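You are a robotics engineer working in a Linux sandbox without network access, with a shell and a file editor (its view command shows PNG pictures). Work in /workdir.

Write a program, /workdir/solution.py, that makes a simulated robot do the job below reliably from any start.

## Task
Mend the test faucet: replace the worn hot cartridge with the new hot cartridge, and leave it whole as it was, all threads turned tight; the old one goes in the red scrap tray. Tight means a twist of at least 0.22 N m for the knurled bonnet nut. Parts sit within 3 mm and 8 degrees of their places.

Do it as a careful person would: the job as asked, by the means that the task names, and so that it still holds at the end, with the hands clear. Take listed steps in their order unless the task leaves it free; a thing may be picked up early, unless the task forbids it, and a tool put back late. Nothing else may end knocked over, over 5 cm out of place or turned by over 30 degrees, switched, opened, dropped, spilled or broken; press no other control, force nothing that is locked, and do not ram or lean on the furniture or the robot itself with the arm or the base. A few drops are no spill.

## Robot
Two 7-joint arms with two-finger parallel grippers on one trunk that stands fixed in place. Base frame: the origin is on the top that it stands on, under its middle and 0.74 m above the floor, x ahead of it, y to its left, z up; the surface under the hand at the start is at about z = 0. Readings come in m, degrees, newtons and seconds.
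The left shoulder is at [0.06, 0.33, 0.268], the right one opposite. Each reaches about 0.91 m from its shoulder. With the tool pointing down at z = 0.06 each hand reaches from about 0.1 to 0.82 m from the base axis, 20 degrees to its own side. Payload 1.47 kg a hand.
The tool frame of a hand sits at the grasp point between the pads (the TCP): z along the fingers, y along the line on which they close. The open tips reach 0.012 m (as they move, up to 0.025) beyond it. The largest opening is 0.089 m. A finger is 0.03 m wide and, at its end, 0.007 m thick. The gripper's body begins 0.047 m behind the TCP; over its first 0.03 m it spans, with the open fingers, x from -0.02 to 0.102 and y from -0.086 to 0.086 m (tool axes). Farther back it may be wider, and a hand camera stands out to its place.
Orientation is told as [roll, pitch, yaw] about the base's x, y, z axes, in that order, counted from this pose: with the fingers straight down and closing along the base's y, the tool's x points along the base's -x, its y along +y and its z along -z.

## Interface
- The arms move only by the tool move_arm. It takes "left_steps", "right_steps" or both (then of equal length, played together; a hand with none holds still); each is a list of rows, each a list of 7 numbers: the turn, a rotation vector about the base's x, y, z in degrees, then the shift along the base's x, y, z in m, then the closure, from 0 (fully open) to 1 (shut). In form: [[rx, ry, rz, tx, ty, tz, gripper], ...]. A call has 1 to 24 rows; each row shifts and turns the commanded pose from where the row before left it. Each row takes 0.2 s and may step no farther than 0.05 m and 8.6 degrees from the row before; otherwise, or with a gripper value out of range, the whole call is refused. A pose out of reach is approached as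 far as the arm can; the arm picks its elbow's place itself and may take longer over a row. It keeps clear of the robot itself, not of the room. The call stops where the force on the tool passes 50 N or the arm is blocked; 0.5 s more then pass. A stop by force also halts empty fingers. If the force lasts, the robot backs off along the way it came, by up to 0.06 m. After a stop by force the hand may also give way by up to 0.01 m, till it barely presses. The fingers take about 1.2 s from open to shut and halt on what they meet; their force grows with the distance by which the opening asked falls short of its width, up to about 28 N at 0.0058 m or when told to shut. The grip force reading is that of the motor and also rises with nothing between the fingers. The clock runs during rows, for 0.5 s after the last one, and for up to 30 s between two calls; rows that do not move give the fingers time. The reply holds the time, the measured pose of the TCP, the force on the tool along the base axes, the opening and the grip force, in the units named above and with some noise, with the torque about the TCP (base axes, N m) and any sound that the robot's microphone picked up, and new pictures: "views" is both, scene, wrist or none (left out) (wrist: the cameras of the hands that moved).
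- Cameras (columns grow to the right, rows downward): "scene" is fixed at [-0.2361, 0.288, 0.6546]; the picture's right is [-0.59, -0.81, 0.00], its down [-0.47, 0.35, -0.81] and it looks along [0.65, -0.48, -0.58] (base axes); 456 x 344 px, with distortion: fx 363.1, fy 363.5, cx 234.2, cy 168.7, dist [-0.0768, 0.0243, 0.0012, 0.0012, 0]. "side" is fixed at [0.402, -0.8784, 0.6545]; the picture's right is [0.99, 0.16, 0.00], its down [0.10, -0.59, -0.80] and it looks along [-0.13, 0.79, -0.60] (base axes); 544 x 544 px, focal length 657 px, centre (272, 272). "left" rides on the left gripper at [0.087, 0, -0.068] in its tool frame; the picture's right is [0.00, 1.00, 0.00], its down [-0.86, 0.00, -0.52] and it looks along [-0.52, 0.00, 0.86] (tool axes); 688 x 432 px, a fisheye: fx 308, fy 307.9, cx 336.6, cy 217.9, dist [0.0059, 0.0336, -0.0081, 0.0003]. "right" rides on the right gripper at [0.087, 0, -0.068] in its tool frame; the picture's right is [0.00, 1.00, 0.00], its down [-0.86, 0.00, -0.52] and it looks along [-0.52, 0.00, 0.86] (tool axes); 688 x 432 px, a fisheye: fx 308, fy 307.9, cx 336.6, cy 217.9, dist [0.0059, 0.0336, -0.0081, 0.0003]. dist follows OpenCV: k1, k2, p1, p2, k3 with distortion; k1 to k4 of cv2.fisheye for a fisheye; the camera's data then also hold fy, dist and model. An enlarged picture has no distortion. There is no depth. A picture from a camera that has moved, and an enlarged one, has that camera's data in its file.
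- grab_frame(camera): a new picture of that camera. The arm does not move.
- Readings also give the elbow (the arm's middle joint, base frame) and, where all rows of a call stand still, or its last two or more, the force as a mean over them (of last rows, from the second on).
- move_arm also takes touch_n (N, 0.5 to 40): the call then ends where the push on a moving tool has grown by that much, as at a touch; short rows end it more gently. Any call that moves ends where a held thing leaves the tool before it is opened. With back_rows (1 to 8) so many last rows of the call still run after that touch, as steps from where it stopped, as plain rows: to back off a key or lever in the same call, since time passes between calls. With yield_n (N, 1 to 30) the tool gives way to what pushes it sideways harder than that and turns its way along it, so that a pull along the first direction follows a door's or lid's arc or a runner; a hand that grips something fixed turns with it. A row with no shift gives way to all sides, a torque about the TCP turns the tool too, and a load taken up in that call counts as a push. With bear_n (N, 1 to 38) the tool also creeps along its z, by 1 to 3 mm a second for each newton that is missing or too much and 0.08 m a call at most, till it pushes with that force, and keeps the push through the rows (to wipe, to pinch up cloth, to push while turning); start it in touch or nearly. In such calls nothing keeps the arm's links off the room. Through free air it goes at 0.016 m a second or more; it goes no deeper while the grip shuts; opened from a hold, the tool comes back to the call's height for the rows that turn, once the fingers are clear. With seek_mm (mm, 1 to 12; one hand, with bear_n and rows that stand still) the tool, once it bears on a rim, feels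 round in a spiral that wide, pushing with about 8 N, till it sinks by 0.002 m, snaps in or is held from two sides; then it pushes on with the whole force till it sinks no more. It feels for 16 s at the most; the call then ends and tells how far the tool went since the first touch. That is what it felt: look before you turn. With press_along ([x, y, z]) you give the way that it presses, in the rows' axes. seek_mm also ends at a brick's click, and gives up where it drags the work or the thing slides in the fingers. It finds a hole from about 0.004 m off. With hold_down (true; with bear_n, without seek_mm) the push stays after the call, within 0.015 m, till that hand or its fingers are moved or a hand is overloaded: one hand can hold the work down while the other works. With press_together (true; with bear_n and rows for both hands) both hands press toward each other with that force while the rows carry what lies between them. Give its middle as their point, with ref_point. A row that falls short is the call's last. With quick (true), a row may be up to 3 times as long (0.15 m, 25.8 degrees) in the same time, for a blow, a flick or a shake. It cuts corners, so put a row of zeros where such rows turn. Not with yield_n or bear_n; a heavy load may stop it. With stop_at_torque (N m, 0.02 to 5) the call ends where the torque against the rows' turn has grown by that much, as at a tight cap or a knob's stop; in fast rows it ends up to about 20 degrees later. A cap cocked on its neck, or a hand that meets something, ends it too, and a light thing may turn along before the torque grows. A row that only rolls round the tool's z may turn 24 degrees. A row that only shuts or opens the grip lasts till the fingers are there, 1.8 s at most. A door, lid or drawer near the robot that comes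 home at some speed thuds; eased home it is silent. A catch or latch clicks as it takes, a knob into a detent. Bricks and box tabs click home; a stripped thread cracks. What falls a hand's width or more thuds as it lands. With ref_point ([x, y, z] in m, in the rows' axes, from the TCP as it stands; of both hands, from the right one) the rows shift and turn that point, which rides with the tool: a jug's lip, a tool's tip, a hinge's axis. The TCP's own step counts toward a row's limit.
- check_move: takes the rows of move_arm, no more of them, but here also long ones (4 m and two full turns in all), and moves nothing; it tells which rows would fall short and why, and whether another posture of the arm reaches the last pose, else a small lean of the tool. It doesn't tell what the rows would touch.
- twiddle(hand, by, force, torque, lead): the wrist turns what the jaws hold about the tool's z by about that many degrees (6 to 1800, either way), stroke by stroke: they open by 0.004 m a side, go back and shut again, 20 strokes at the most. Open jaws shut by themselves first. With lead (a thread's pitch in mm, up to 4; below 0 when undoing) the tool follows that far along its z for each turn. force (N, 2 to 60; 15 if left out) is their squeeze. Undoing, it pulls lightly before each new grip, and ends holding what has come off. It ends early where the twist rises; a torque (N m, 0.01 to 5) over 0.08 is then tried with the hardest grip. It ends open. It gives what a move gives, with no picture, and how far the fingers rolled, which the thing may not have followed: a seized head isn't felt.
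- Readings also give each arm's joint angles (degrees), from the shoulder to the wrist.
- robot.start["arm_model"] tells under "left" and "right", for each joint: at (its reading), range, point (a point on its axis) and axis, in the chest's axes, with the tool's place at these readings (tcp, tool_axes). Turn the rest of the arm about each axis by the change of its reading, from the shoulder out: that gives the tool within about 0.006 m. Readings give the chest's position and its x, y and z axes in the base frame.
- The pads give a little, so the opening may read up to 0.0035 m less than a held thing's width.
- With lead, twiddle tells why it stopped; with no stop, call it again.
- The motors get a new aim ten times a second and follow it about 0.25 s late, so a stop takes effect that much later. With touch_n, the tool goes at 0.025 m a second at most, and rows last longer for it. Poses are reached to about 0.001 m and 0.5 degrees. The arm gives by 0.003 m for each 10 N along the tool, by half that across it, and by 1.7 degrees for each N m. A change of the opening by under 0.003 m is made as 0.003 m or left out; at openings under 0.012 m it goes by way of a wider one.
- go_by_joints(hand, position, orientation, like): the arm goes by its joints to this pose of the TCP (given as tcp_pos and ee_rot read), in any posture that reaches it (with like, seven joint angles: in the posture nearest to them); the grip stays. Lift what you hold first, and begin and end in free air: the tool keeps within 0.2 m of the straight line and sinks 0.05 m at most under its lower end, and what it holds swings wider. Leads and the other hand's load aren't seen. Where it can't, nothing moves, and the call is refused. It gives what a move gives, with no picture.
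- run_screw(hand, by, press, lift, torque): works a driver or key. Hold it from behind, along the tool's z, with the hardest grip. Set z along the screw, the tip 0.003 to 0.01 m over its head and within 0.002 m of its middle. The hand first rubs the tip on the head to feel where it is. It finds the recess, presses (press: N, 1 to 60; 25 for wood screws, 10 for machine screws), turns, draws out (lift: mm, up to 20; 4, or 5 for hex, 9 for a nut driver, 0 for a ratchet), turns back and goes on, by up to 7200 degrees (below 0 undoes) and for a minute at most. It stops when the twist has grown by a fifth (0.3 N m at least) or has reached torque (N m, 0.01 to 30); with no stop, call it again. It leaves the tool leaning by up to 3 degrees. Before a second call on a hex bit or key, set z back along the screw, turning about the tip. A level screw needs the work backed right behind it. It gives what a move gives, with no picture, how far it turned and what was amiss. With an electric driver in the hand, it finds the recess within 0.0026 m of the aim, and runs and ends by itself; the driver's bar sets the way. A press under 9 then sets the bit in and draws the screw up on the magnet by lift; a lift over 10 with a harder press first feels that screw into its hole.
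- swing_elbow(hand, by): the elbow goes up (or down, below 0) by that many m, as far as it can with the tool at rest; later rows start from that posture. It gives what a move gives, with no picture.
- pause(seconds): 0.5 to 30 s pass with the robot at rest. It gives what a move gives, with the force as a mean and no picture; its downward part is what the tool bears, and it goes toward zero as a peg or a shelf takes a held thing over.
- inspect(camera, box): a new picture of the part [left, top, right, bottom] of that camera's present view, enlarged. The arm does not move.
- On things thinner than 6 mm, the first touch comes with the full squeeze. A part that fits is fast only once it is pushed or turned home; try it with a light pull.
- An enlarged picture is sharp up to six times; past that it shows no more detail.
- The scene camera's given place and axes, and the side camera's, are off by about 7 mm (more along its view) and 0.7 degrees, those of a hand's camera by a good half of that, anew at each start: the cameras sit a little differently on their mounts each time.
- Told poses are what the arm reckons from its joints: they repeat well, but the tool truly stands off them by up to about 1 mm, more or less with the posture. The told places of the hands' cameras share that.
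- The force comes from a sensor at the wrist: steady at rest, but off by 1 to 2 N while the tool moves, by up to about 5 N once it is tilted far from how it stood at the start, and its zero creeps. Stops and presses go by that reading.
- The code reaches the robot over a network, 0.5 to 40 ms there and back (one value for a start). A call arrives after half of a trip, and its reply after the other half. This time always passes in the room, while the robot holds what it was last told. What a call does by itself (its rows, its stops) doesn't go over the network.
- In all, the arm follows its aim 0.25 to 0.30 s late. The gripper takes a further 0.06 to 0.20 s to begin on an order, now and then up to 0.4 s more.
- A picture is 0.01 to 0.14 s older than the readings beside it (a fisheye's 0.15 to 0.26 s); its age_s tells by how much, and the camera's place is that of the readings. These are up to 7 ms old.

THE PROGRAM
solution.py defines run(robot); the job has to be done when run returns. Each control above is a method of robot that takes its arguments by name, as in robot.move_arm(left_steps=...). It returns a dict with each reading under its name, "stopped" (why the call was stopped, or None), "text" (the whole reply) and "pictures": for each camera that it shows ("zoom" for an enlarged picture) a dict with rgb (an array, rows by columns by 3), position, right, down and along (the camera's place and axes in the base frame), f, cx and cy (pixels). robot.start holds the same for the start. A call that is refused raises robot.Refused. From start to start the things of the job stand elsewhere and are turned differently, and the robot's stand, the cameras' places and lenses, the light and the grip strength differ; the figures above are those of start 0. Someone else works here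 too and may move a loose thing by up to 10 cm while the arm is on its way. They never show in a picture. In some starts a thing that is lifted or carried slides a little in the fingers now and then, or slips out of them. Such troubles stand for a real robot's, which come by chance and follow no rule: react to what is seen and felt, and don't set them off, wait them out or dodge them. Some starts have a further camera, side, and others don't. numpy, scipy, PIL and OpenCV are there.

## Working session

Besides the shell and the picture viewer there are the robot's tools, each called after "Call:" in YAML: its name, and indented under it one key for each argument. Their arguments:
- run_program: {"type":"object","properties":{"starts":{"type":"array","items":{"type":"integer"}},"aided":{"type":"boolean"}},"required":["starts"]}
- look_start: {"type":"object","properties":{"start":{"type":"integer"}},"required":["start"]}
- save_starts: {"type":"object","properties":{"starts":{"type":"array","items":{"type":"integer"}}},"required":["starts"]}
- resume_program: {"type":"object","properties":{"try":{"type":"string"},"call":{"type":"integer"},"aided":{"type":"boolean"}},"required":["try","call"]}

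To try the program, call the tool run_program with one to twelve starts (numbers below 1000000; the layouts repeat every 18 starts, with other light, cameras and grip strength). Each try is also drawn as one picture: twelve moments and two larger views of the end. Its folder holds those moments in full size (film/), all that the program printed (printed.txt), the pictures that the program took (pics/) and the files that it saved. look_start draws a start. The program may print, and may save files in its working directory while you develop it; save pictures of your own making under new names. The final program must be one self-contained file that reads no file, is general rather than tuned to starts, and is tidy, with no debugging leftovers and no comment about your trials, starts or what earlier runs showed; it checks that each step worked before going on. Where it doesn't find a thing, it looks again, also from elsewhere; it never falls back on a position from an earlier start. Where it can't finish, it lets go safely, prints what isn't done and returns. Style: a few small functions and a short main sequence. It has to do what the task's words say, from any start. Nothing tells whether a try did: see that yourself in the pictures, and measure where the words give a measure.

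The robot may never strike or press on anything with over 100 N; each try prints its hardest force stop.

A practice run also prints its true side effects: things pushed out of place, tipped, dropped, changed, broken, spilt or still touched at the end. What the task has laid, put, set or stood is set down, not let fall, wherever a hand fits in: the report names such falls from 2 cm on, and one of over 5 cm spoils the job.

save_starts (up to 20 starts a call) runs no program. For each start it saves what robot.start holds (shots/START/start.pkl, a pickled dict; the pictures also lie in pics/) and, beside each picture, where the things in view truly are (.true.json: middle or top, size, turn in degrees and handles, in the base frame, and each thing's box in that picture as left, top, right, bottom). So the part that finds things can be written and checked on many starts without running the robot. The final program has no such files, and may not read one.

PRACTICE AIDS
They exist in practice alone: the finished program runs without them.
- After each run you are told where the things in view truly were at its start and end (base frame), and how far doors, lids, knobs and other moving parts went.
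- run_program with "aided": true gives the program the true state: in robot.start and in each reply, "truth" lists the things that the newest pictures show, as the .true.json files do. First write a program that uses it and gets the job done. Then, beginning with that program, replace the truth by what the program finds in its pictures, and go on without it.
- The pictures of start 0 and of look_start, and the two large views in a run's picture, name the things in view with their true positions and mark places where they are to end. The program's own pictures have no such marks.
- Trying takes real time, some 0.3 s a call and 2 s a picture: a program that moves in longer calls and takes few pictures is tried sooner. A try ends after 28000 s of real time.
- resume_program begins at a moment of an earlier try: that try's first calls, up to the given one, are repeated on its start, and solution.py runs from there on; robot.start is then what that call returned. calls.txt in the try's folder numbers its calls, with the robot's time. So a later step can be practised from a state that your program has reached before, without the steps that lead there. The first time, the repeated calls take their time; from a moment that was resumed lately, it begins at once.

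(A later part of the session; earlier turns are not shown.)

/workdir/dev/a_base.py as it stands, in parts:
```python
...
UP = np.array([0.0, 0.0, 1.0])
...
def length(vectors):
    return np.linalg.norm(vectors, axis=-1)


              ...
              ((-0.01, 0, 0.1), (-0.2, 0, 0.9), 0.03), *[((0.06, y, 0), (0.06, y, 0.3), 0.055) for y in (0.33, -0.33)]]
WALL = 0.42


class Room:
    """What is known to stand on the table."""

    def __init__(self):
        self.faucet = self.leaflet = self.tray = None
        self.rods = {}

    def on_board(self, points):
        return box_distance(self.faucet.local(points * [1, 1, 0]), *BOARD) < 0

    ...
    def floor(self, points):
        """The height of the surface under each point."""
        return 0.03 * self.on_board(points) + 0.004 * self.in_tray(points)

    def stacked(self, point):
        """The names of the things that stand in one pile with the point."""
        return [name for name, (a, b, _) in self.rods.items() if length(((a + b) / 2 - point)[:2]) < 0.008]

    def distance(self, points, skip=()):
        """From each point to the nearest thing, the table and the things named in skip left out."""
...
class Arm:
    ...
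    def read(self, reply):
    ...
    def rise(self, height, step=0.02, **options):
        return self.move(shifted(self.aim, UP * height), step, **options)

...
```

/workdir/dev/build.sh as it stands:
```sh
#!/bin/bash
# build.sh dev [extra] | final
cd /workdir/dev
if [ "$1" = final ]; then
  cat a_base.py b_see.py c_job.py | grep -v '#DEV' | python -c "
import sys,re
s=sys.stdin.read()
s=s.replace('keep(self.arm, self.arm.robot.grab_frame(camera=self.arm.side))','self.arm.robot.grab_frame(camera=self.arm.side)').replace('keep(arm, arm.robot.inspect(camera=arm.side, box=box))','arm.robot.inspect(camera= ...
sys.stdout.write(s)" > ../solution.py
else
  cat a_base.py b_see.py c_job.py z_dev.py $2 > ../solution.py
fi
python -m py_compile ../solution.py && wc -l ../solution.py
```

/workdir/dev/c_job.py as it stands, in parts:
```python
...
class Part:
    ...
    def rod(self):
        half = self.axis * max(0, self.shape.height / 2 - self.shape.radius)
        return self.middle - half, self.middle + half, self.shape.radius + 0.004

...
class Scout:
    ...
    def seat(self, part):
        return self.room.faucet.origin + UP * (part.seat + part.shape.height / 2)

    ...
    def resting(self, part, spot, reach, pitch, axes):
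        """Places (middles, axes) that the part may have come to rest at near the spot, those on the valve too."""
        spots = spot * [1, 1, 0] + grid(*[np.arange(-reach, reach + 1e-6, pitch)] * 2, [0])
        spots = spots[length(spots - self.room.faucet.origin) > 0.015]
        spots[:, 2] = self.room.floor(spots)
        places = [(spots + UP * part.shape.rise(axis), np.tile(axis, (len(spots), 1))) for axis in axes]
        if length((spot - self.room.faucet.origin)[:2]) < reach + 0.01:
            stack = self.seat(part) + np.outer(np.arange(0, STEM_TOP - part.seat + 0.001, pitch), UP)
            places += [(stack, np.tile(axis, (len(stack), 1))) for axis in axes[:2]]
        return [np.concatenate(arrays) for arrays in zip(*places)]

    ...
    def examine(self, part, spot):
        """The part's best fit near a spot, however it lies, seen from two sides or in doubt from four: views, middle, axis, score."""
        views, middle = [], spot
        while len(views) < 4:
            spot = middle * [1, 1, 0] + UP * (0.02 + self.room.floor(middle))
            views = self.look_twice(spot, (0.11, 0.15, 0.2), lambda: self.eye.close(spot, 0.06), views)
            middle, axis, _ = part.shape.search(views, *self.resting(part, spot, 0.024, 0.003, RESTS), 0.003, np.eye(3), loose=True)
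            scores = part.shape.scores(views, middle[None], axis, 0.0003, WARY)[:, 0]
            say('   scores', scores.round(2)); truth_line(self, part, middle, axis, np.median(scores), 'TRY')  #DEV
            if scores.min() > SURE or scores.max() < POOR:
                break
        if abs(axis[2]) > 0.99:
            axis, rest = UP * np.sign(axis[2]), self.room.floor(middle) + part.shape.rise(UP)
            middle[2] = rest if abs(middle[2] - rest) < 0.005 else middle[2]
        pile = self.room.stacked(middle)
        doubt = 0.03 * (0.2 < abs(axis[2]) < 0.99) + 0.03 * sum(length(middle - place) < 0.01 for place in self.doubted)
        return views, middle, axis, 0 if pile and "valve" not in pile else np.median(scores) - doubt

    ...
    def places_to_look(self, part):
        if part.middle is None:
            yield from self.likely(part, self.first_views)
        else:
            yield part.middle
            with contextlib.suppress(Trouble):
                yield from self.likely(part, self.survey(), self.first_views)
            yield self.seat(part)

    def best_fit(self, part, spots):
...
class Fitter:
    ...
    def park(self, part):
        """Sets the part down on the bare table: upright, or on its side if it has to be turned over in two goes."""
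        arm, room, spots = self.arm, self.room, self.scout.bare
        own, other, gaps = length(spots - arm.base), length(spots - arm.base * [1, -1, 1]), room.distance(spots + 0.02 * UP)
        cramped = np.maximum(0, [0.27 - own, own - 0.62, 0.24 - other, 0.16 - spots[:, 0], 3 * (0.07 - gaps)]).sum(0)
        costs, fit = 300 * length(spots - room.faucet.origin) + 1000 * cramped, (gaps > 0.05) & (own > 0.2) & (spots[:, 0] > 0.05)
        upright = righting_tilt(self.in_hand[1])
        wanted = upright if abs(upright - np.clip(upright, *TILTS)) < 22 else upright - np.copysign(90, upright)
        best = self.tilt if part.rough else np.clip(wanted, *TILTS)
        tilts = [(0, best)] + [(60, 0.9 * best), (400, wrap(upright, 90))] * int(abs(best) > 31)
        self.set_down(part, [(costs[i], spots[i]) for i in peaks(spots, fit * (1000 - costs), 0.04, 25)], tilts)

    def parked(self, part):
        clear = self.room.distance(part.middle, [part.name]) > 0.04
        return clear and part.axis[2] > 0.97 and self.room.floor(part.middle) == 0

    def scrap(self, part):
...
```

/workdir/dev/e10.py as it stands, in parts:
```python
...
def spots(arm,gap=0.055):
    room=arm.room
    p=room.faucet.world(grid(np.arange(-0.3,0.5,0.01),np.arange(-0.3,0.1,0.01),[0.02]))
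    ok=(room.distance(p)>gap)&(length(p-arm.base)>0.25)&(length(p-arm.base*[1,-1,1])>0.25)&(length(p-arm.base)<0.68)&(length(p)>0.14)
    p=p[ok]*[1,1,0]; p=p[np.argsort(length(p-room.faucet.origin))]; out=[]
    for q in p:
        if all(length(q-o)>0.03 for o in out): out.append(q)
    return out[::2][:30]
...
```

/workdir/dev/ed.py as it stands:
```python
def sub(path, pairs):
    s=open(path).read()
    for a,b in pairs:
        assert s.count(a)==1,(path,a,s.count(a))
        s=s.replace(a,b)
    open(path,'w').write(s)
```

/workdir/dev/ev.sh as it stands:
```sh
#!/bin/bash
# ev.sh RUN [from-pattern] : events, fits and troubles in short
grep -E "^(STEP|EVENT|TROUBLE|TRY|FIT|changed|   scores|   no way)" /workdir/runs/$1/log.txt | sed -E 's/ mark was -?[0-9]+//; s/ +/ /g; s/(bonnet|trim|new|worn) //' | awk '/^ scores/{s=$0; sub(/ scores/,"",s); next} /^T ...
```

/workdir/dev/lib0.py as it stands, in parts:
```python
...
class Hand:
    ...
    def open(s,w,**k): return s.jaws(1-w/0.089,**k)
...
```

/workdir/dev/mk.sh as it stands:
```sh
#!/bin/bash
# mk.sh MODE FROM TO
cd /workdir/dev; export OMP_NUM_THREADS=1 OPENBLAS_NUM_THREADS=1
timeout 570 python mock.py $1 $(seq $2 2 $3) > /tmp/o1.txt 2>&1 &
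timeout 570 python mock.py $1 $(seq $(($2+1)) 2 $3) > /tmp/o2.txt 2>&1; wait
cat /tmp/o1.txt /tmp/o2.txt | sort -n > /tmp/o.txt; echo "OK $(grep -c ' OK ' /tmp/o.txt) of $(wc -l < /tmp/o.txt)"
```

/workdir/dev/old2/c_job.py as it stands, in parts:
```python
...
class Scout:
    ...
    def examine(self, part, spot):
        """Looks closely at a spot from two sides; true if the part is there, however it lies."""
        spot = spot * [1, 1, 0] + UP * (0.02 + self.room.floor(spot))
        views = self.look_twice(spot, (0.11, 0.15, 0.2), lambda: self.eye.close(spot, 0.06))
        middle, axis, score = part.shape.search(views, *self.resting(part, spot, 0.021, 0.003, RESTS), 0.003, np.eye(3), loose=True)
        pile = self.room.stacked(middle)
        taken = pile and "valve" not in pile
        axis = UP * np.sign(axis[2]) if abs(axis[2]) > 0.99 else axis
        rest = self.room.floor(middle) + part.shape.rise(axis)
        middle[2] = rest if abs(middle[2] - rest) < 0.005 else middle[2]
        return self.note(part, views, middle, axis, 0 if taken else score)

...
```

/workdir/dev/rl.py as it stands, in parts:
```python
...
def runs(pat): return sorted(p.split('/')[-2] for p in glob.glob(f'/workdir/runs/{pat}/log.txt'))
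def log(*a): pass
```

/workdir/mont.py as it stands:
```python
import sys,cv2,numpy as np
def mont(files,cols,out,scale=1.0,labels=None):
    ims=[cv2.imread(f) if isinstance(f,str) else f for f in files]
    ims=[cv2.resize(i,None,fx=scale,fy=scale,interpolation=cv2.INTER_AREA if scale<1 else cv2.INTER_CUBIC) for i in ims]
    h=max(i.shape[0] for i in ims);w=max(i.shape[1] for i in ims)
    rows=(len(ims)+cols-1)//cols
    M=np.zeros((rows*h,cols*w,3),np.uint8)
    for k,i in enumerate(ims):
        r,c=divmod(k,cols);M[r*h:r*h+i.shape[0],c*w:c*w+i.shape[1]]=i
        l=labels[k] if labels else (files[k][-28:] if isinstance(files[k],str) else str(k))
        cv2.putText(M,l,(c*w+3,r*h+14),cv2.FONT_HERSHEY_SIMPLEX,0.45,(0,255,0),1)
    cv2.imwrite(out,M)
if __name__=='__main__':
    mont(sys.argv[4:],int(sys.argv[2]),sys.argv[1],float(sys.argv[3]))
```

```bash
cd /workdir/dev; grep -n "whim" a_base.py c_job.py | cut -c1-140; ./mk.sh plain 0 17; grep -v " OK " /tmp/o.txt | cut -c1-220; TURN=45 ./mk.sh shift 200 259; grep -v " OK " /tmp/o.txt | cut -c1-220
```

```text
a_base.py:190:        self.whim, self.random = 0, np.random.default_rng(0)
a_base.py:309:        """Options are (cost, poses). The poses of those that keep the hand clear, the best first, give or take the whim."""
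a_base.py:315:                ranked.append((cost + 0.1 * abs(wrap(stops[0][3] - self.aim[3])) + self.whim * self.random.random(), stops))
c_job.py:265:            self.arm.whim = np.clip(25 * (attempt - 1), 0, 100)
OK 18 of 18
OK 45 of 60
200 at [0.52 0.07] -180.0 200 FAIL clock 0 cpu 0 carry 0.0 top 0.00 j3 33 j4 117 j7 142 noway 2 |  |  done: the arm has no clear way there.
206 at [0.14 0.  ] 0.0 206 FAIL clock 14 cpu 2 carry 0.0 top 0.00 j3 39 j4 130 j7 171 noway 3 |  |  done: the arm has no clear way there.
207 at [0.49 0.2 ] -180.0 207 FAIL clock 12 cpu 0 carry 0.0 top 0.00 j3 31 j4 111 j7 147 noway 3 |  |  done: the arm has no clear way there.
214 at [0.48 0.07] -180.0 214 FAIL clock 7 cpu 0 carry 0.0 top 0.00 j3 32 j4 99 j7 147 noway 5 |  |  done: the arm has no clear way there.
217 at [ 0.22 -0.08] 0.0 217 FAIL clock 301 cpu 35 carry 4.9 top 0.24 j3 121 j4 169 j7 157 noway 21 | knob@[ 0.41 -0.2 ] trim@[ 0.31 -0.24] bonn@[ 0.43 -0.3 ] worn@[ 0.6  -0.14] knob@[ 0.45 -0.2 ] | WWWWW?  stuck. Not do
220 at [0.15 0.02] 0.0 220 FAIL clock 14 cpu 1 carry 0.0 top 0.00 j3 39 j4 133 j7 171 noway 2 |  |  done: the arm has no clear way there.
224 at [ 0.12 -0.06] 0.0 224 FAIL clock 103 cpu 8 carry 1.4 top 0.24 j3 38 j4 174 j7 153 noway 7 | knob@[ 0.32 -0.26] trim@[ 0.42 -0.28] | WWWWW?  stuck. Not done: take off the bonnet nut, s
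227 at [0.49 0.09] -180.0 227 tray [-0.27  0.06] [0.76 0.03] 227 FAIL clock 0 cpu 0 carry 0.0 top 0.00 j3 31 j4 110 j7 141 noway 2 |  |  done: the arm has no clear way there.
230 at [ 0.27 -0.05] 0.0 230 FAIL clock 15 cpu 0 carry 0.0 top 0.00 j3 33 j4 133 j7 161 noway 4 |  |  done: the arm has no clear way there.
235 at [ 0.13 -0.18] 0.0 235 FAIL clock 15 cpu 1 carry 0.0 top 0.00 j3 41 j4 148 j7 158 noway 3 |  |  done: the arm has no clear way there.
242 at [ 0.21 -0.09] 0.0 242 FAIL clock 9 cpu 0 carry 0.0 top 0.00 j3 30 j4 138 j7 164 noway 3 |  |  done: the arm has no clear way there.
246 at [ 0.17 -0.07] 0.0 246 FAIL clock 176 cpu 11 carry 3.0 top 0.32 j3 68 j4 167 j7 140 noway 9 | knob@[ 0.32 -0.23] trim@[ 0.34 -0.33] bonn@[ 0.49 -0.29] worn@[ 0.43 -0.37] | WWWWW?  stuck. Not done: scrap the worn ca
249 at [ 0.33 -0.04] 0.0 249 tray [-0.05 -0.21] [ 0.28 -0.25] 249 FAIL clock 0 cpu 0 carry 0.0 top 0.00 j3 22 j4 124 j7 139 noway 2 |  |  done: the arm has no clear way there.
252 at [ 0.27 -0.06] 0.0 252 FAIL clock 161 cpu 9 carry 2.1 top 0.32 j3 51 j4 169 j7 166 noway 9 | knob@[ 0.29 -0.18] trim@[ 0.36 -0.26] bonn@[ 0.45 -0.22] worn@[ 0.14 -0.06] | WWWWW?  stuck. Not done: scrap the worn car
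253 at [ 0.21 -0.18] 0.0 253 FAIL clock 96 cpu 11 carry 1.3 top 0.24 j3 51 j4 175 j7 158 noway 9 | knob@[ 0.41 -0.3 ] trim@[ 0.41 -0.4 ] | WWWWW?  stuck. Not done: take off the bonnet nut, s
```

```bash
cd /workdir/dev; ./mk.sh move 0 35; grep -v " OK " /tmp/o.txt | cut -c1-220; ./mk.sh drop 0 107; grep -v " OK " /tmp/o.txt | cut -c1-260
```

```text
OK 36 of 36
OK 107 of 108
88 FAIL clock 329 cpu 14 carry 2.0 top 0.24 j3 60 j4 161 j7 157 noway 48 | drop new cartridge at [0.36 0.16] local [ 0.1  -0.03] axis [0.2 1.  0. ] push | SWWWWW?  stuck. Not done: fit the new cartridge, fit
```

```bash
cd /workdir/dev; ./build.sh dev
```

```text
1257 ../solution.py
```

Call:
run_program:
  starts: [33,51,69,112,113,114,115,116,117,118,119,120]
  aided: true

```text
start 33: the program ran to its end; ended at 474 s after 314 calls; force stops 0; side effects: none; picture: runs/024_start33/film.png
truly, at the start (base frame, m): hot cartridge middle [0.17, 0.039, 0.028], turned -58.0 degrees; trim sleeve middle [0.283, -0.042, 0.048], turned -45.0 degrees; trim sleeve middle [0.424, -0.184, 0.048], turned -45.0 degrees; hot knob middle [0.283, -0.042, 0.092], turned -45.0 degrees; cold knob middle [0.424, -0.184, 0.092], turned -45.0 degrees; red scrap tray top [0.28, -0.215, 0.004], turned -180.0 degrees; leaflet middle [0.477, 0.064, 0.133], turned -48.0 degrees; red scrap tray middle [0.28, -0.215, 0.011], turned -180.0 degrees
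truly, at the end (base frame, m): hot cartridge middle [0.282, -0.042, 0.062], turned -43.0 degrees; trim sleeve middle [0.282, -0.043, 0.048], turned -45.0 degrees; trim sleeve middle [0.424, -0.184, 0.048], turned -45.0 degrees; hot knob middle [0.283, -0.042, 0.092], turned -45.0 degrees; cold knob middle [0.424, -0.184, 0.092], turned -45.0 degrees; worn hot cartridge middle [0.278, -0.22, 0.032], turned -62.0 degrees; red scrap tray top [0.28, -0.215, 0.004], turned -180.0 degrees; leaflet middle [0.477, 0.064, 0.133], turned -48.0 degrees; red scrap tray middle [0.28, -0.215, 0.011], turned -180.0 degrees; faucet grease tin middle [0.184, 0.495, 0.02], turned -45.0 degrees
The faucet is mended.

start 51: the program ran to its end; ended at 591 s after 387 calls; force stops 0; side effects: none; picture: runs/024_start51/film.png
truly, at the start (base frame, m): hot cartridge middle [0.17, 0.039, 0.028], turned -58.0 degrees; trim sleeve middle [0.283, -0.042, 0.048], turned -45.0 degrees; trim sleeve middle [0.424, -0.184, 0.048], turned -45.0 degrees; hot knob middle [0.283, -0.042, 0.092], turned -45.0 degrees; cold knob middle [0.424, -0.184, 0.092], turned -45.0 degrees; red scrap tray top [0.28, -0.215, 0.004], turned -180.0 degrees; red scrap tray middle [0.28, -0.215, 0.011], turned -180.0 degrees; leaflet middle [0.477, 0.064, 0.133], turned -48.0 degrees
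truly, at the end (base frame, m): hot cartridge middle [0.283, -0.043, 0.062], turned 136.0 degrees; trim sleeve middle [0.284, -0.042, 0.048], turned 147.0 degrees; trim sleeve middle [0.424, -0.184, 0.048], turned -45.0 degrees; hot knob middle [0.283, -0.042, 0.092], turned -46.0 degrees; cold knob middle [0.424, -0.184, 0.092], turned -45.0 degrees; worn hot cartridge middle [0.276, -0.219, 0.032], turned -60.0 degrees; red scrap tray top [0.28, -0.215, 0.004], turned -180.0 degrees; leaflet middle [0.477, 0.064, 0.133], turned -48.0 degrees; red scrap tray middle [0.28, -0.215, 0.011], turned -180.0 degrees; faucet grease tin middle [0.184, 0.495, 0.02], turned -45.0 degrees
With the trim sleeve: the fingers did not close on it.
The faucet is mended.

start 69: the program ran to its end; ended at 476 s after 325 calls; force stops 0; side effects: none; picture: runs/024_start69/film.png
truly, at the start (base frame, m): hot cartridge middle [0.17, 0.039, 0.028], turned -58.0 degrees; trim sleeve middle [0.283, -0.042, 0.048], turned -45.0 degrees; trim sleeve middle [0.424, -0.184, 0.048], turned -45.0 degrees; hot knob middle [0.283, -0.042, 0.092], turned -45.0 degrees; cold knob middle [0.424, -0.184, 0.092], turned -45.0 degrees; red scrap tray top [0.28, -0.215, 0.004], turned -180.0 degrees; leaflet middle [0.477, 0.064, 0.133], turned -48.0 degrees; red scrap tray middle [0.28, -0.215, 0.011], turned -180.0 degrees
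truly, at the end (base frame, m): hot cartridge middle [0.283, -0.042, 0.062], turned -45.0 degrees; trim sleeve middle [0.283, -0.042, 0.048], turned -44.0 degrees; trim sleeve middle [0.424, -0.184, 0.048], turned -45.0 degrees; hot knob middle [0.283, -0.042, 0.092], turned -46.0 degrees; cold knob middle [0.424, -0.184, 0.092], turned -45.0 degrees; worn hot cartridge middle [0.278, -0.221, 0.032], turned -50.0 degrees; red scrap tray top [0.28, -0.215, 0.004], turned -180.0 degrees; leaflet middle [0.477, 0.064, 0.133], turned -48.0 degrees; red scrap tray middle [0.28, -0.215, 0.011], turned -180.0 degrees
The faucet is mended.

start 112: the program ran to its end; ended at 617 s after 692 calls; force stops 0; side effects: none; picture: runs/024_start112/film.png
truly, at the start (base frame, m): hot cartridge middle [0.158, -0.249, 0.028], turned -60.0 degrees; trim sleeve middle [0.212, 0.028, 0.048], turned -45.0 degrees; trim sleeve middle [0.354, -0.113, 0.048], turned -45.0 degrees; hot knob middle [0.212, 0.028, 0.092], turned -45.0 degrees; cold knob middle [0.354, -0.113, 0.092], turned -45.0 degrees; red scrap tray top [0.439, -0.283, 0.004], turned -45.0 degrees; leaflet middle [0.516, -0.023, 0.133], turned -43.0 degrees; red scrap tray middle [0.439, -0.283, 0.011], turned -45.0 degrees
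truly, at the end (base frame, m): hot cartridge middle [0.213, 0.029, 0.062], turned 135.0 degrees; trim sleeve middle [0.212, 0.03, 0.048], turned -44.0 degrees; trim sleeve middle [0.354, -0.113, 0.048], turned -45.0 degrees; hot knob middle [0.212, 0.028, 0.092], turned -45.0 degrees; cold knob middle [0.354, -0.113, 0.092], turned -45.0 degrees; worn hot cartridge middle [0.437, -0.281, 0.032], turned -60.0 degrees; red scrap tray top [0.439, -0.283, 0.004], turned -45.0 degrees; leaflet middle [0.516, -0.023, 0.133], turned -43.0 degrees
With the bonnet nut: the fingers did not close on it.
With the trim sleeve: out of reach.
The faucet is mended.

start 113: the program ran to its end; ended at 676 s after 421 calls; force stops 0; side effects: none; picture: runs/024_start113/film.png
truly, at the start (base frame, m): hot cartridge middle [0.031, -0.184, 0.028], turned 68.0 degrees; trim sleeve middle [0.27, -0.13, 0.048], turned -90.0 degrees; trim sleeve middle [0.27, -0.33, 0.048], turned -90.0 degrees; hot knob middle [0.27, -0.13, 0.092], turned -90.0 degrees; cold knob middle [0.27, -0.33, 0.092], turned -90.0 degrees; red scrap tray top [0.21, -0.51, 0.004], turned -90.0 degrees; leaflet middle [0.5, -0.362, 0.133], turned -94.0 degrees; red scrap tray middle [0.21, -0.51, 0.011], turned -90.0 degrees
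truly, at the end (base frame, m): hot cartridge middle [0.27, -0.13, 0.062], turned 89.0 degrees; trim sleeve middle [0.269, -0.13, 0.048], turned -90.0 degrees; trim sleeve middle [0.27, -0.33, 0.048], turned -90.0 degrees; hot knob middle [0.27, -0.13, 0.092], turned -90.0 degrees; cold knob middle [0.27, -0.33, 0.092], turned -90.0 degrees; worn hot cartridge middle [0.21, -0.509, 0.032], turned -150.0 degrees; red scrap tray top [0.21, -0.51, 0.004], turned -90.0 degrees; leaflet middle [0.5, -0.362, 0.133], turned -94.0 degrees
With the new cartridge: stopped in row 8 (right hand): the held thing left the tool; the commanded pose is now the measured one.
The faucet is mended.

start 114: the program ran to its end; ended at 459 s after 317 calls; force stops 0; side effects: none; picture: runs/024_start114/film.png
truly, at the start (base frame, m): hot cartridge middle [0.175, 0.115, 0.028], turned 110.0 degrees; trim sleeve middle [0.247, -0.007, 0.048], turned -45.0 degrees; trim sleeve middle [0.389, -0.148, 0.048], turned -45.0 degrees; hot knob middle [0.247, -0.007, 0.092], turned -45.0 degrees; cold knob middle [0.389, -0.148, 0.092], turned -45.0 degrees; red scrap tray top [0.474, -0.318, 0.004], turned -45.0 degrees; leaflet middle [0.526, 0.109, 0.133], turned -52.0 degrees; red scrap tray middle [0.474, -0.318, 0.011], turned -45.0 degrees
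truly, at the end (base frame, m): hot cartridge middle [0.248, -0.007, 0.062], turned 140.0 degrees; trim sleeve middle [0.247, -0.007, 0.048], turned -45.0 degrees; trim sleeve middle [0.389, -0.148, 0.048], turned -45.0 degrees; hot knob middle [0.247, -0.007, 0.092], turned -45.0 degrees; cold knob middle [0.389, -0.148, 0.092], turned -45.0 degrees; worn hot cartridge middle [0.474, -0.318, 0.032], turned -89.0 degrees; red scrap tray top [0.474, -0.318, 0.004], turned -45.0 degrees; leaflet middle [0.526, 0.109, 0.133], turned -52.0 degrees
The faucet is mended.

start 115: the program ran to its end; ended at 512 s after 361 calls; force stops 0; side effects: none; picture: runs/024_start115/film.png
truly, at the start (base frame, m): hot cartridge middle [0.088, -0.22, 0.028], turned 66.0 degrees; trim sleeve middle [0.27, -0.13, 0.048], turned -90.0 degrees; trim sleeve middle [0.27, -0.33, 0.048], turned -90.0 degrees; hot knob middle [0.27, -0.13, 0.092], turned -90.0 degrees; cold knob middle [0.27, -0.33, 0.092], turned -90.0 degrees; red scrap tray top [0.21, -0.51, 0.004], turned -90.0 degrees; leaflet middle [0.472, -0.332, 0.133], turned -95.0 degrees
truly, at the end (base frame, m): hot cartridge middle [0.27, -0.13, 0.062], turned -89.0 degrees; trim sleeve middle [0.27, -0.13, 0.048], turned -89.0 degrees; trim sleeve middle [0.27, -0.33, 0.048], turned -90.0 degrees; hot knob middle [0.27, -0.13, 0.092], turned -90.0 degrees; cold knob middle [0.27, -0.33, 0.092], turned -90.0 degrees; worn hot cartridge middle [0.211, -0.511, 0.032], turned -150.0 degrees; red scrap tray top [0.21, -0.51, 0.004], turned -90.0 degrees; leaflet middle [0.472, -0.332, 0.133], turned -95.0 degrees
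The faucet is mended.

start 116: the program ran to its end; ended at 531 s after 344 calls; force stops 0; side effects: none; picture: runs/024_start116/film.png
truly, at the start (base frame, m): hot cartridge middle [0.096, -0.204, 0.028], turned 9.0 degrees; trim sleeve middle [0.177, -0.007, 0.048], turned -45.0 degrees; trim sleeve middle [0.318, -0.148, 0.048], turned -45.0 degrees; hot knob middle [0.177, -0.007, 0.092], turned -45.0 degrees; cold knob middle [0.318, -0.148, 0.092], turned -45.0 degrees; red scrap tray top [0.403, -0.318, 0.004], turned -45.0 degrees; leaflet middle [0.493, 0.03, 0.133], turned -41.0 degrees; red scrap tray middle [0.403, -0.318, 0.011], turned -45.0 degrees
truly, at the end (base frame, m): hot cartridge middle [0.177, -0.007, 0.062], turned 136.0 degrees; trim sleeve middle [0.176, -0.007, 0.048], turned -44.0 degrees; trim sleeve middle [0.318, -0.148, 0.048], turned -45.0 degrees; hot knob middle [0.177, -0.007, 0.092], turned -46.0 degrees; cold knob middle [0.318, -0.148, 0.092], turned -45.0 degrees; worn hot cartridge middle [0.405, -0.319, 0.032], turned -90.0 degrees; red scrap tray top [0.403, -0.318, 0.004], turned -45.0 degrees; leaflet middle [0.493, 0.03, 0.133], turned -41.0 degrees
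The faucet is mended.

start 117: the program ran to its end; ended at 459 s after 322 calls; force stops 0; side effects: none; picture: runs/024_start117/film.png
truly, at the start (base frame, m): hot cartridge middle [0.439, 0.314, 0.028], turned -169.0 degrees; trim sleeve middle [0.453, 0.212, 0.048], turned -135.0 degrees; trim sleeve middle [0.311, 0.071, 0.048], turned -135.0 degrees; hot knob middle [0.453, 0.212, 0.092], turned -135.0 degrees; cold knob middle [0.311, 0.071, 0.092], turned -135.0 degrees; red scrap tray top [0.141, -0.014, 0.004], turned -135.0 degrees; leaflet middle [0.613, -0.02, 0.133], turned -140.0 degrees
truly, at the end (base frame, m): hot cartridge middle [0.453, 0.212, 0.062], turned -136.0 degrees; trim sleeve middle [0.453, 0.213, 0.048], turned -134.0 degrees; trim sleeve middle [0.311, 0.071, 0.048], turned -135.0 degrees; hot knob middle [0.453, 0.212, 0.092], turned -134.0 degrees; cold knob middle [0.311, 0.071, 0.092], turned -135.0 degrees; worn hot cartridge middle [0.142, -0.015, 0.032], turned -150.0 degrees; red scrap tray top [0.141, -0.014, 0.004], turned -135.0 degrees; leaflet middle [0.613, -0.02, 0.133], turned -140.0 degrees
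The faucet is mended.

start 118: the program ran to its end; ended at 1097 s after 1216 calls; force stops 0; side effects: none; picture: runs/024_start118/film.png
truly, at the start (base frame, m): hot cartridge middle [0.156, -0.254, 0.028], turned -19.0 degrees; trim sleeve middle [0.247, -0.007, 0.048], turned -45.0 degrees; trim sleeve middle [0.389, -0.148, 0.048], turned -45.0 degrees; hot knob middle [0.247, -0.007, 0.092], turned -45.0 degrees; cold knob middle [0.389, -0.148, 0.092], turned -45.0 degrees; red scrap tray top [0.474, -0.318, 0.004], turned -45.0 degrees; leaflet middle [0.493, 0.06, 0.133], turned -36.0 degrees; red scrap tray middle [0.474, -0.318, 0.011], turned -45.0 degrees
truly, at the end (base frame, m): hot cartridge middle [0.248, -0.006, 0.062], turned 135.0 degrees; trim sleeve middle [0.156, -0.084, 0.018], turned 0.0 degrees; trim sleeve middle [0.389, -0.148, 0.048], turned -45.0 degrees; knurled bonnet nut middle [0.162, -0.102, 0.044], turned -131.0 degrees; hot knob middle [0.165, 0.103, 0.016], turned -31.0 degrees; cold knob middle [0.389, -0.148, 0.092], turned -45.0 degrees; worn hot cartridge middle [0.476, -0.316, 0.032], turned -100.0 degrees; red scrap tray top [0.474, -0.318, 0.004], turned -45.0 degrees; leaflet middle [0.493, 0.06, 0.133], turned -36.0 degrees; faucet grease tin middle [0.148, 0.53, 0.02], turned -45.0 degrees
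With the bonnet nut: stopped in row 15 (right hand): the held thing left the tool; the commanded pose is now the measured one.
Stopped, as the bonnet nut is nowhere to be seen. Not done: fit the bonnet nut, fit the trim sleeve, fit the knob.

start 119: the program ran to its end; ended at 466 s after 330 calls; force stops 0; side effects: none; picture: runs/024_start119/film.png
truly, at the start (base frame, m): hot cartridge middle [0.503, 0.462, 0.028], turned 55.0 degrees; trim sleeve middle [0.453, 0.212, 0.048], turned -135.0 degrees; trim sleeve middle [0.311, 0.071, 0.048], turned -135.0 degrees; hot knob middle [0.453, 0.212, 0.092], turned -135.0 degrees; cold knob middle [0.311, 0.071, 0.092], turned -135.0 degrees; red scrap tray top [0.141, -0.014, 0.004], turned -135.0 degrees; leaflet middle [0.573, -0.053, 0.133], turned -132.0 degrees
truly, at the end (base frame, m): hot cartridge middle [0.453, 0.212, 0.062], turned 44.0 degrees; trim sleeve middle [0.452, 0.212, 0.048], turned -135.0 degrees; trim sleeve middle [0.311, 0.071, 0.048], turned -135.0 degrees; hot knob middle [0.453, 0.212, 0.092], turned -137.0 degrees; cold knob middle [0.311, 0.071, 0.092], turned -135.0 degrees; worn hot cartridge middle [0.141, -0.016, 0.032], turned -150.0 degrees; red scrap tray top [0.141, -0.014, 0.004], turned -135.0 degrees; leaflet middle [0.573, -0.053, 0.133], turned -132.0 degrees
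The faucet is mended.

start 120: the program ran to its end; ended at 563 s after 378 calls; force stops 0; side effects: none; picture: runs/024_start120/film.png
truly, at the start (base frame, m): hot cartridge middle [0.271, -0.248, 0.028], turned 152.0 degrees; trim sleeve middle [0.212, -0.042, 0.048], turned -45.0 degrees; trim sleeve middle [0.354, -0.184, 0.048], turned -45.0 degrees; hot knob middle [0.212, -0.042, 0.092], turned -45.0 degrees; cold knob middle [0.354, -0.184, 0.092], turned -45.0 degrees; red scrap tray top [0.439, -0.353, 0.004], turned -45.0 degrees; leaflet middle [0.54, -0.024, 0.133], turned -48.0 degrees; red scrap tray middle [0.439, -0.353, 0.011], turned -45.0 degrees
truly, at the end (base frame, m): hot cartridge middle [0.213, -0.043, 0.062], turned -46.0 degrees; trim sleeve middle [0.212, -0.044, 0.048], turned -44.0 degrees; trim sleeve middle [0.354, -0.184, 0.048], turned -45.0 degrees; hot knob middle [0.212, -0.042, 0.092], turned -45.0 degrees; cold knob middle [0.354, -0.184, 0.092], turned -45.0 degrees; worn hot cartridge middle [0.437, -0.354, 0.032], turned -90.0 degrees; red scrap tray top [0.439, -0.353, 0.004], turned -45.0 degrees; leaflet middle [0.54, -0.024, 0.133], turned -48.0 degrees
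With the knob: the fingers did not close on it.
The faucet is mended.
```

```bash
cd /workdir/dev; ./ev.sh 024_start118 150 | sed -n '/TROUBLE/,$p' | head -12; echo; ./ev.sh 024_start112 170 | sed -n '/TROUBLE/,$p' | head -40; grep -n -B6 "TROUBLE trim" ../runs/024_start112/log.txt | cut -c1-260
```

```text
TROUBLE nut stopped in row 15 (right hand): the held thing left the tool; the commanded pose is now the measured one
TRY nut score 0.09 [134.5 -61.7 14.3] axis [ 0.69 0.69 -0.21] err [139.9 -43.1 -29.7] yaw -131.0 tilt 180 [0.18 0. ]
TRY nut score 0.04 [121.4 -45.7 51.3] axis [-0.71 -0.7 -0.1 ] err [142. -22.6 7.3] yaw -131.0 tilt 180 [0.01 0.06 0.02 0.17]
changed [([0.008, -0.156, 0.0], 1.07), ([0.104, -0.23, 0.0], 1.01), ([-0.032, 0.02, 0.03], 0.86), ([0.41, -0.066, 0.004], 0.55), ([-0.042, -0.096, 0.0
TRY nut score 0.18 [-15.7 -39.9 49.6] axis [-0.67 -0.74 0.09] err [48.9 78.3 5.6] yaw -131.0 tilt 180 [0.25 0.11]
TRY nut score 0.08 [ 2.6 -41.8 48.7] axis [-0.73 -0.68 -0.03] err [60.5 64. 4.7] yaw -131.0 tilt 180 [0.12 0.13 0.05 0.04]
TRY nut score 0.12 [-0.9 1.9 51.2] axis [ 0.28 -0.1 0.96] err [88.9 97.5 7.2] yaw -131.0 tilt 180 [0.08 0.17]
TRY nut score 0.14 [ -14.7 -106.4 20.3] axis [ 0.57 0.82 -0.03] err [ 2.7 30.5 -23.7] yaw -131.0 tilt 180 [0.14 0.13]
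TRY nut score 0.13 [ 8.3 -128.5 25.6] axis [-0.32 -0.14 -0.94] err [ 3.4 -1.4 -18.4] yaw -131.0 tilt 180 [0.2 0.07]
TRY nut score 0.16 [ -7.2 -119.4 29.3] axis [-0.03 0.82 -0.58] err [ -1.1 16. -14.7] yaw -131.0 tilt 180 [0.06 0.14 0.18 0.3 ]
TRY nut score 0.10 [ 103.1 -262.3 19.9] axis [ 0.42 0.57 -0.71] err [ -23.8 -163.1 -24.1] yaw -131.0 tilt 180 [0.07 0.13]
TRY nut score 0.18 [-46.6 39. 45.6] axis [-0.71 0.7 0.03] err [ 82.7 156. 1.6] yaw -131.0 tilt 180 [0.26 0.1 ]

TROUBLE nut the fingers did not close on it
TRY nut score 0.05 [ 220. -132.3 23.3] axis [ 0.57 -0.14 -0.81] err [ 63.7 -17.8 14.3] yaw 166.0 tilt 0 [0.09 0. ]
changed [([0.144, -0.152, 0.0], 1.08), ([0.148, -0.226, 0.0], 0.9), ([-0.032, 0.018, 0.03], 0.83), ([0.178, -0.254, 0.0], 0.48), ([0.354, -0.05, 0.004], 0.42), ([0.176, -
TRY nut score 0.50 [ 162.1 -164.7 8.5] axis [ 0.01 -0.01 1. ] err [-0.3 -0. -0.5] yaw 166.0 tilt 0 [0.43 0.57]
FIT nut score 0.50 [ 162.1 -164.7 8.5] axis [0. 0. 1.] err [-0.3 -0. -0.5] yaw 166.0 tilt 0
FIT nut score 0.71 [ 162.2 -164. 8.5] axis [0. 0. 1.] err [ 0.2 0.4 -0.5] yaw 166.0 tilt 0
FIT nut score 0.54 [ -1.2 0.9 127.4] axis [0. 0. 1.] err [ 1.2 0.6 -0.6] yaw 106.0 tilt 0
FIT nut score 0.47 [ 0.1 0.3 50.8] axis [0. 0. 1.] err [ 0.7 1.2 -0.2] yaw 91.0 tilt 0
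STEP fit the sleeve
FIT sleeve score 0.57 [-130.6 80.8 17.5] axis [0. 0. 1.] err [ 0.5 0.4 -0.5] yaw -60.0 tilt 0
TROUBLE sleeve out of reach
 no way {'ranked': 19, 'forearm': 0, 'check': 96, 'j[7]': 94} [ 0.1758 0.1781 0.1457 -29.2 -0. ] [ 52.1 16.7 27. 111.9 -9.1 53.9 -67.2]
FIT sleeve score 0.50 [ -0.5 1. 137.5] axis [0. 0. 1.] err [-0.3 0.1 0.5] yaw -44.0 tilt 0
FIT sleeve score 0.50 [-0.5 1.2 47.2] axis [-0. 0. 1.] err [ 0.9 0.3 -0.8] yaw -44.0 tilt 0
STEP fit the knob
FIT knob score 0.68 [ 1.6 -120.3 15.5] axis [0. 0. 1.] err [-0.1 0.5 -0.5] yaw -90.0 tilt 0
FIT knob score 0.42 [ -0.1 0.6 135.8] axis [0. 0. 1.] err [-0.3 0.6 -0.2] yaw -45.0 tilt 0
FIT knob score 0.59 [-0. 0.2 92.4] axis [-0. -0. 1.] err [0.5 1.2 0.4] yaw -45.0 tilt 0
538-   check: right hand would fall short: row 3, 4, 5 (row 3: the arm would meet the other arm; short by 0.009 m and 0.0 degrees; another posture of the arm reaches the last pose)
539-   check: right hand would fall short: row 3, 4, 5, 6, 7 (row 3: the arm would meet the other arm; short by 0.007 m and 0.0 degrees; another posture of the arm reaches the last pose)
540-   check: right hand would fall short: row 3, 4, 5, 6 (row 3: the arm would meet the other arm; short by 0.007 m and 0.0 degrees; another posture of the arm reaches the last pose)
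541-   check: right hand would fall short: row 3, 4 (row 3: the arm would meet the other arm; short by 0.009 m and 0.0 degrees; another posture of the arm reaches the last pose)
542-   route 25 top 0.15 plan 74.1s [0.213, 0.029, 0.064, -193.901, 0.0] no. 16 [56.0, 2.0, 11.0, 145.0, -1.0, 32.0, 81.0]
543-  r t=552.8 [0.1759, 0.1782, 0.1461, -29.2, -0.0] F [-0.3, -1.0, -0.6] T [0.18, -0.04, 0.0] w 0.046 j [52, 17, 27, 112, -9, 54, -67] ['right hand out of reach, approached as far as the arm can: row 2 (row 2: the arm would meet the other arm; short by 0.009
544:TROUBLE trim sleeve out of reach
```

View /workdir/runs/024_start118/film.png

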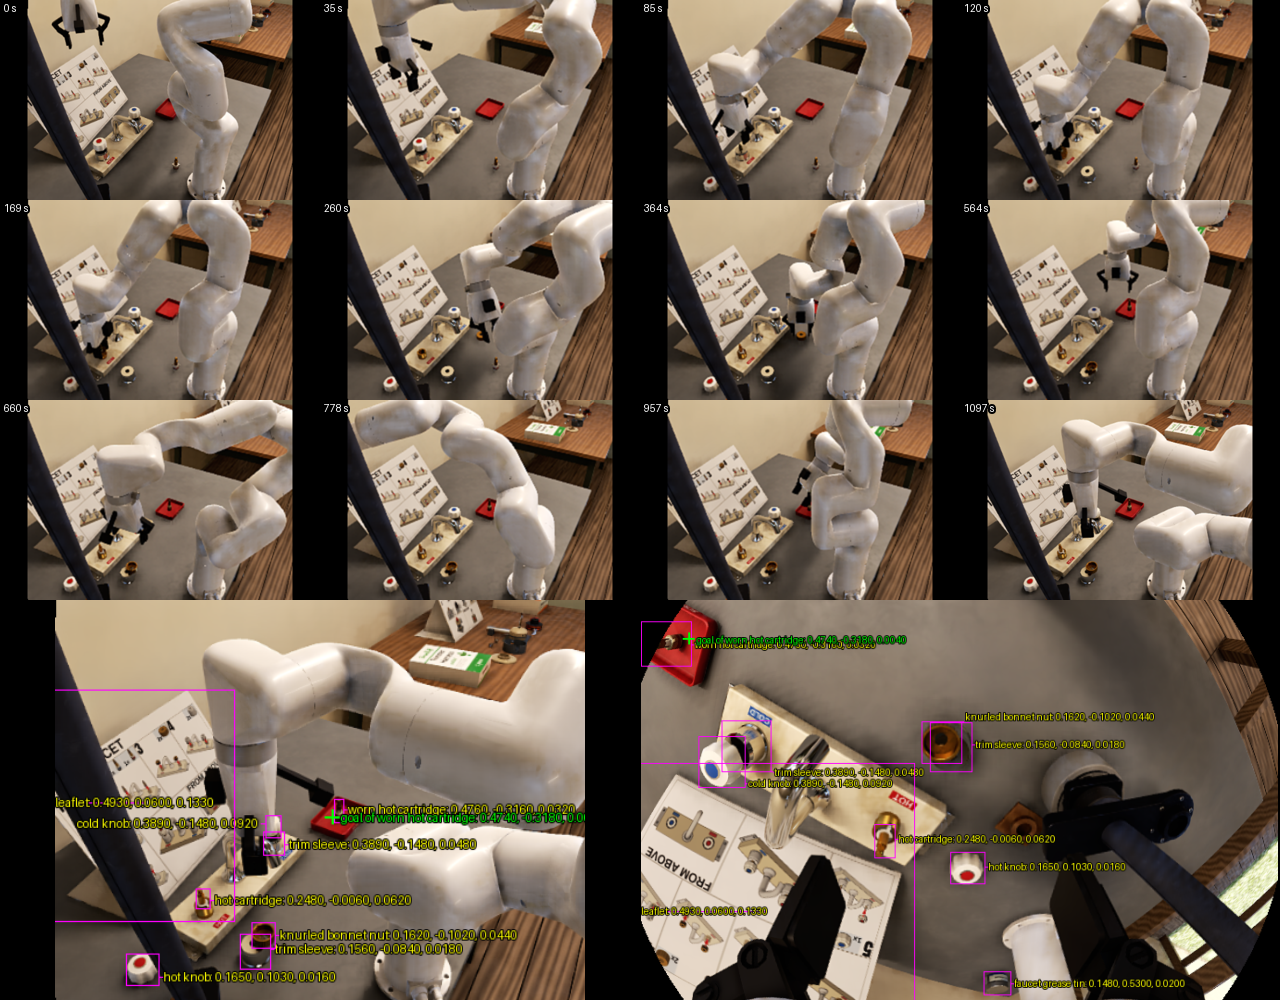

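```bash
cd /workdir/runs; for d in 019_* 024_*; do echo -n "${d#*_start}:$(grep -c 'check:' $d/log.txt) "; done; echo; cat 019_*/log.txt 024_*/log.txt | grep 'check:' | grep -o "the arm would [a-z ]*\|out of reach\|(row [0-9]*: [a-z ]*" | sed 's/(row [0-9]*: //' | sort | uniq -c; cd ../dev; cat > t32.py <<'E'
from rl import *
for r in runs('019_*')+runs('024_*'):
    L=open(f'/workdir/runs/{r}/log.txt').read().split('\n'); n=0; step=''; out=[]
    for k,l in enumerate(L):
        if l.startswith('STEP'): step=l[5:]
        if 'check:' in l: n+=1; why=l
        if l.startswith(('   route','   no way')):
            if n>3: out.append((step[-12:],n,'other' if 'other arm' in why else 'self',re.findall(r'\[(.*?)\]',l)[0][:22] if 'route' in l else '-', [x for x in L[:k] if ' t=' in x][-1][12:38]))
            n=0
    if out and '118' not in r: print(r,out[:4])
E
python t32.py | cut -c1-330
```

```text
10:0 14:0 16:0 17:0 22:13 25:0 28:0 4:8 41:0 5:0 7:6 8:0 112:263 113:0 114:0 115:6 116:0 117:0 118:457 119:0 120:0 33:0 51:0 69:0 
    753 the arm would meet the other arm
019_start22 [('', 5, 'other', '0.079, 0.1, 0.123, -16', '0.4222, -0.0795, 0.13, -10'), (' trim sleeve', 8, 'other', '0.179, 0.178, 0.158, -', '[0.2134, 0.0288, 0.1526, -')]
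019_start4 [(' trim sleeve', 8, 'other', '0.177, 0.176, 0.159, -', '[0.2119, 0.0266, 0.1539, -')]
019_start7 [('ew cartridge', 6, 'other', '0.271, 0.118, 0.169, -', '[0.0914, -0.1842, 0.1192, ')]
024_start112 [('', 9, 'other', '0.082, 0.135, 0.161, 2', '0.0952, 0.0678, 0.16, -200'), (' trim sleeve', 6, 'other', '0.176, 0.178, 0.034, -', '[0.2128, 0.0295, 0.1534, -'), (' trim sleeve', 91, 'other', '0.213, 0.029, 0.064, -', '[0.1756, 0.1787, 0.108, -2'), (' trim sleeve', 96, 'other', '-', '[0.1759, 0.1781, 0.1457, -')]
024_start115 [('ew cartridge', 6, 'other', '0.233, 0.103, 0.052, -', '[0.0939, -0.1779, 0.1319, ')]
```

```bash
cd /workdir/dev; python - <<'E'
from ed import sub
sub('a_base.py',[
('''    def stacked(self, point):
        """The names of the things that stand in one pile with the point."""
        return [name for name, (a, b, _) in self.rods.items() if length(((a + b) / 2 - point)[:2]) < 0.008]
''','''    def standing(self):
        """The rods of the parts that stand on the table."""
        return [(a, b, radius) for a, b, radius in self.rods.values() if 0 < a[2] < 0.03]

    def perch(self, points):
        """The height at which a falling thing is stopped at each point: by the floor, or by a part that stands there."""
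        tops = [(a[2] + b[2]) * (length((points - a)[..., :2]) < radius - SKIN) for a, b, radius in self.standing()]
        return np.max([self.floor(points), *tops], 0)

    def stacked(self, point):
        """The names of the things that stand in one pile with the point."""
        return [name for name, (a, b, radius) in self.rods.items() if a[2] < 0.2 and length(((a + b) / 2 - point)[:2]) < radius - SKIN]
'''),
("WALL = 0.42\n","WALL = 0.42\nSKIN = 0.004\n"),
('    """What is known to stand on the table."""','    """What is known to stand on the table. A rod is (end, end, radius); that of a part is a skin thicker than the part."""'),
])
sub('c_job.py',[
("self.shape.radius + 0.004","self.shape.radius + SKIN"),
("        spots[:, 2] = self.room.floor(spots)\n        places","        spots[:, 2] = self.room.perch(spots)\n        places"),
("UP * (0.02 + self.room.floor(middle))","UP * (0.02 + self.room.perch(middle))"),
("self.room.floor(middle) + part.shape.rise(UP)\n            middle[2]","self.room.perch(middle) + part.shape.rise(UP)\n            middle[2]"),
('''        pile = self.room.stacked(middle)
''','''        taken = "valve" not in self.room.stacked(middle) and self.room.distance(middle, ("board", "tray")) < -0.007
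'''),
('0 if pile and "valve" not in pile else','0 if taken else'),
("            yield self.seat(part)\n","            yield from [self.seat(part), *(a for a, _, _ in self.room.standing())]\n"),
('''        clear = self.room.distance(part.middle, [part.name]) > 0.04
        return clear and part.axis[2] > 0.97 and self.room.floor(part.middle) == 0
''','''        return part.axis[2] > 0.97 and self.room.distance(part.middle, [part.name]) > 0.04
'''),
("own - 0.62, 0.24 - other, 0.16","own - 0.62, 3 * (0.24 - other), 0.16"),
])
E
./mk.sh plain 0 17; cut -d'|' -f2 /tmp/o.txt | cut -c1-75 | cat -n
```

```text
OK 18 of 18
     1	 knob@[0.25 0.11] trim@[ 0.16 -0.09] bonn@[ 0.34 -0.28] worn@[ 0.51 -0.35] 
     2	 knob@[0.18 0.11] trim@[ 0.5  -0.22] bonn@[ 0.35 -0.43] worn@[ 0.44 -0.35] 
     3	 knob@[0.37 0.3 ] trim@[0.43 0.37] bonn@[0.58 0.34] worn@[ 0.14 -0.01] 
     4	 knob@[0.16 0.11] trim@[ 0.16 -0.09] bonn@[ 0.34 -0.28] worn@[ 0.51 -0.35] 
     5	 knob@[ 0.13 -0.06] trim@[ 0.3  -0.23] bonn@[ 0.33 -0.35] worn@[ 0.44 -0.28
     6	 knob@[0.27 0.01] trim@[ 0.15 -0.07] bonn@[ 0.36 -0.01] worn@[ 0.21 -0.51] 
     7	 knob@[ 0.13 -0.06] trim@[ 0.32 -0.25] bonn@[ 0.54 -0.18] worn@[ 0.47 -0.32
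     8	 knob@[0.27 0.01] trim@[ 0.15 -0.07] bonn@[ 0.36 -0.01] worn@[ 0.21 -0.51] 
     9	 knob@[ 0.47 -0.18] trim@[ 0.52 -0.27] bonn@[0.16 0.13] worn@[ 0.4  -0.32] 
    10	 knob@[0.35 0.28] trim@[0.55 0.31] bonn@[0.38 0.38] worn@[ 0.14 -0.01] 
    11	 knob@[0.16 0.11] trim@[ 0.13 -0.06] bonn@[ 0.32 -0.25] worn@[ 0.47 -0.32] 
    12	 knob@[0.37 0.3 ] trim@[0.55 0.31] bonn@[0.43 0.37] worn@[ 0.14 -0.01] 
    13	 knob@[0.18 0.11] trim@[ 0.49 -0.24] bonn@[ 0.35 -0.43] worn@[ 0.44 -0.35] 
    14	 knob@[0.18 0.06] trim@[0.26 0.11] bonn@[ 0.34 -0.28] worn@[ 0.51 -0.35] 
    15	 knob@[0.18 0.04] trim@[ 0.16 -0.09] bonn@[ 0.34 -0.28] worn@[ 0.51 -0.35] 
    16	 knob@[0.23 0.09] trim@[ 0.16 -0.09] bonn@[ 0.39 -0.32] worn@[ 0.28 -0.23] 
    17	 knob@[0.37 0.3 ] trim@[0.55 0.31] bonn@[0.43 0.37] worn@[ 0.14 -0.01] new 
    18	 knob@[0.37 0.3 ] trim@[0.43 0.37] bonn@[0.59 0.35] worn@[ 0.14 -0.01] 
```

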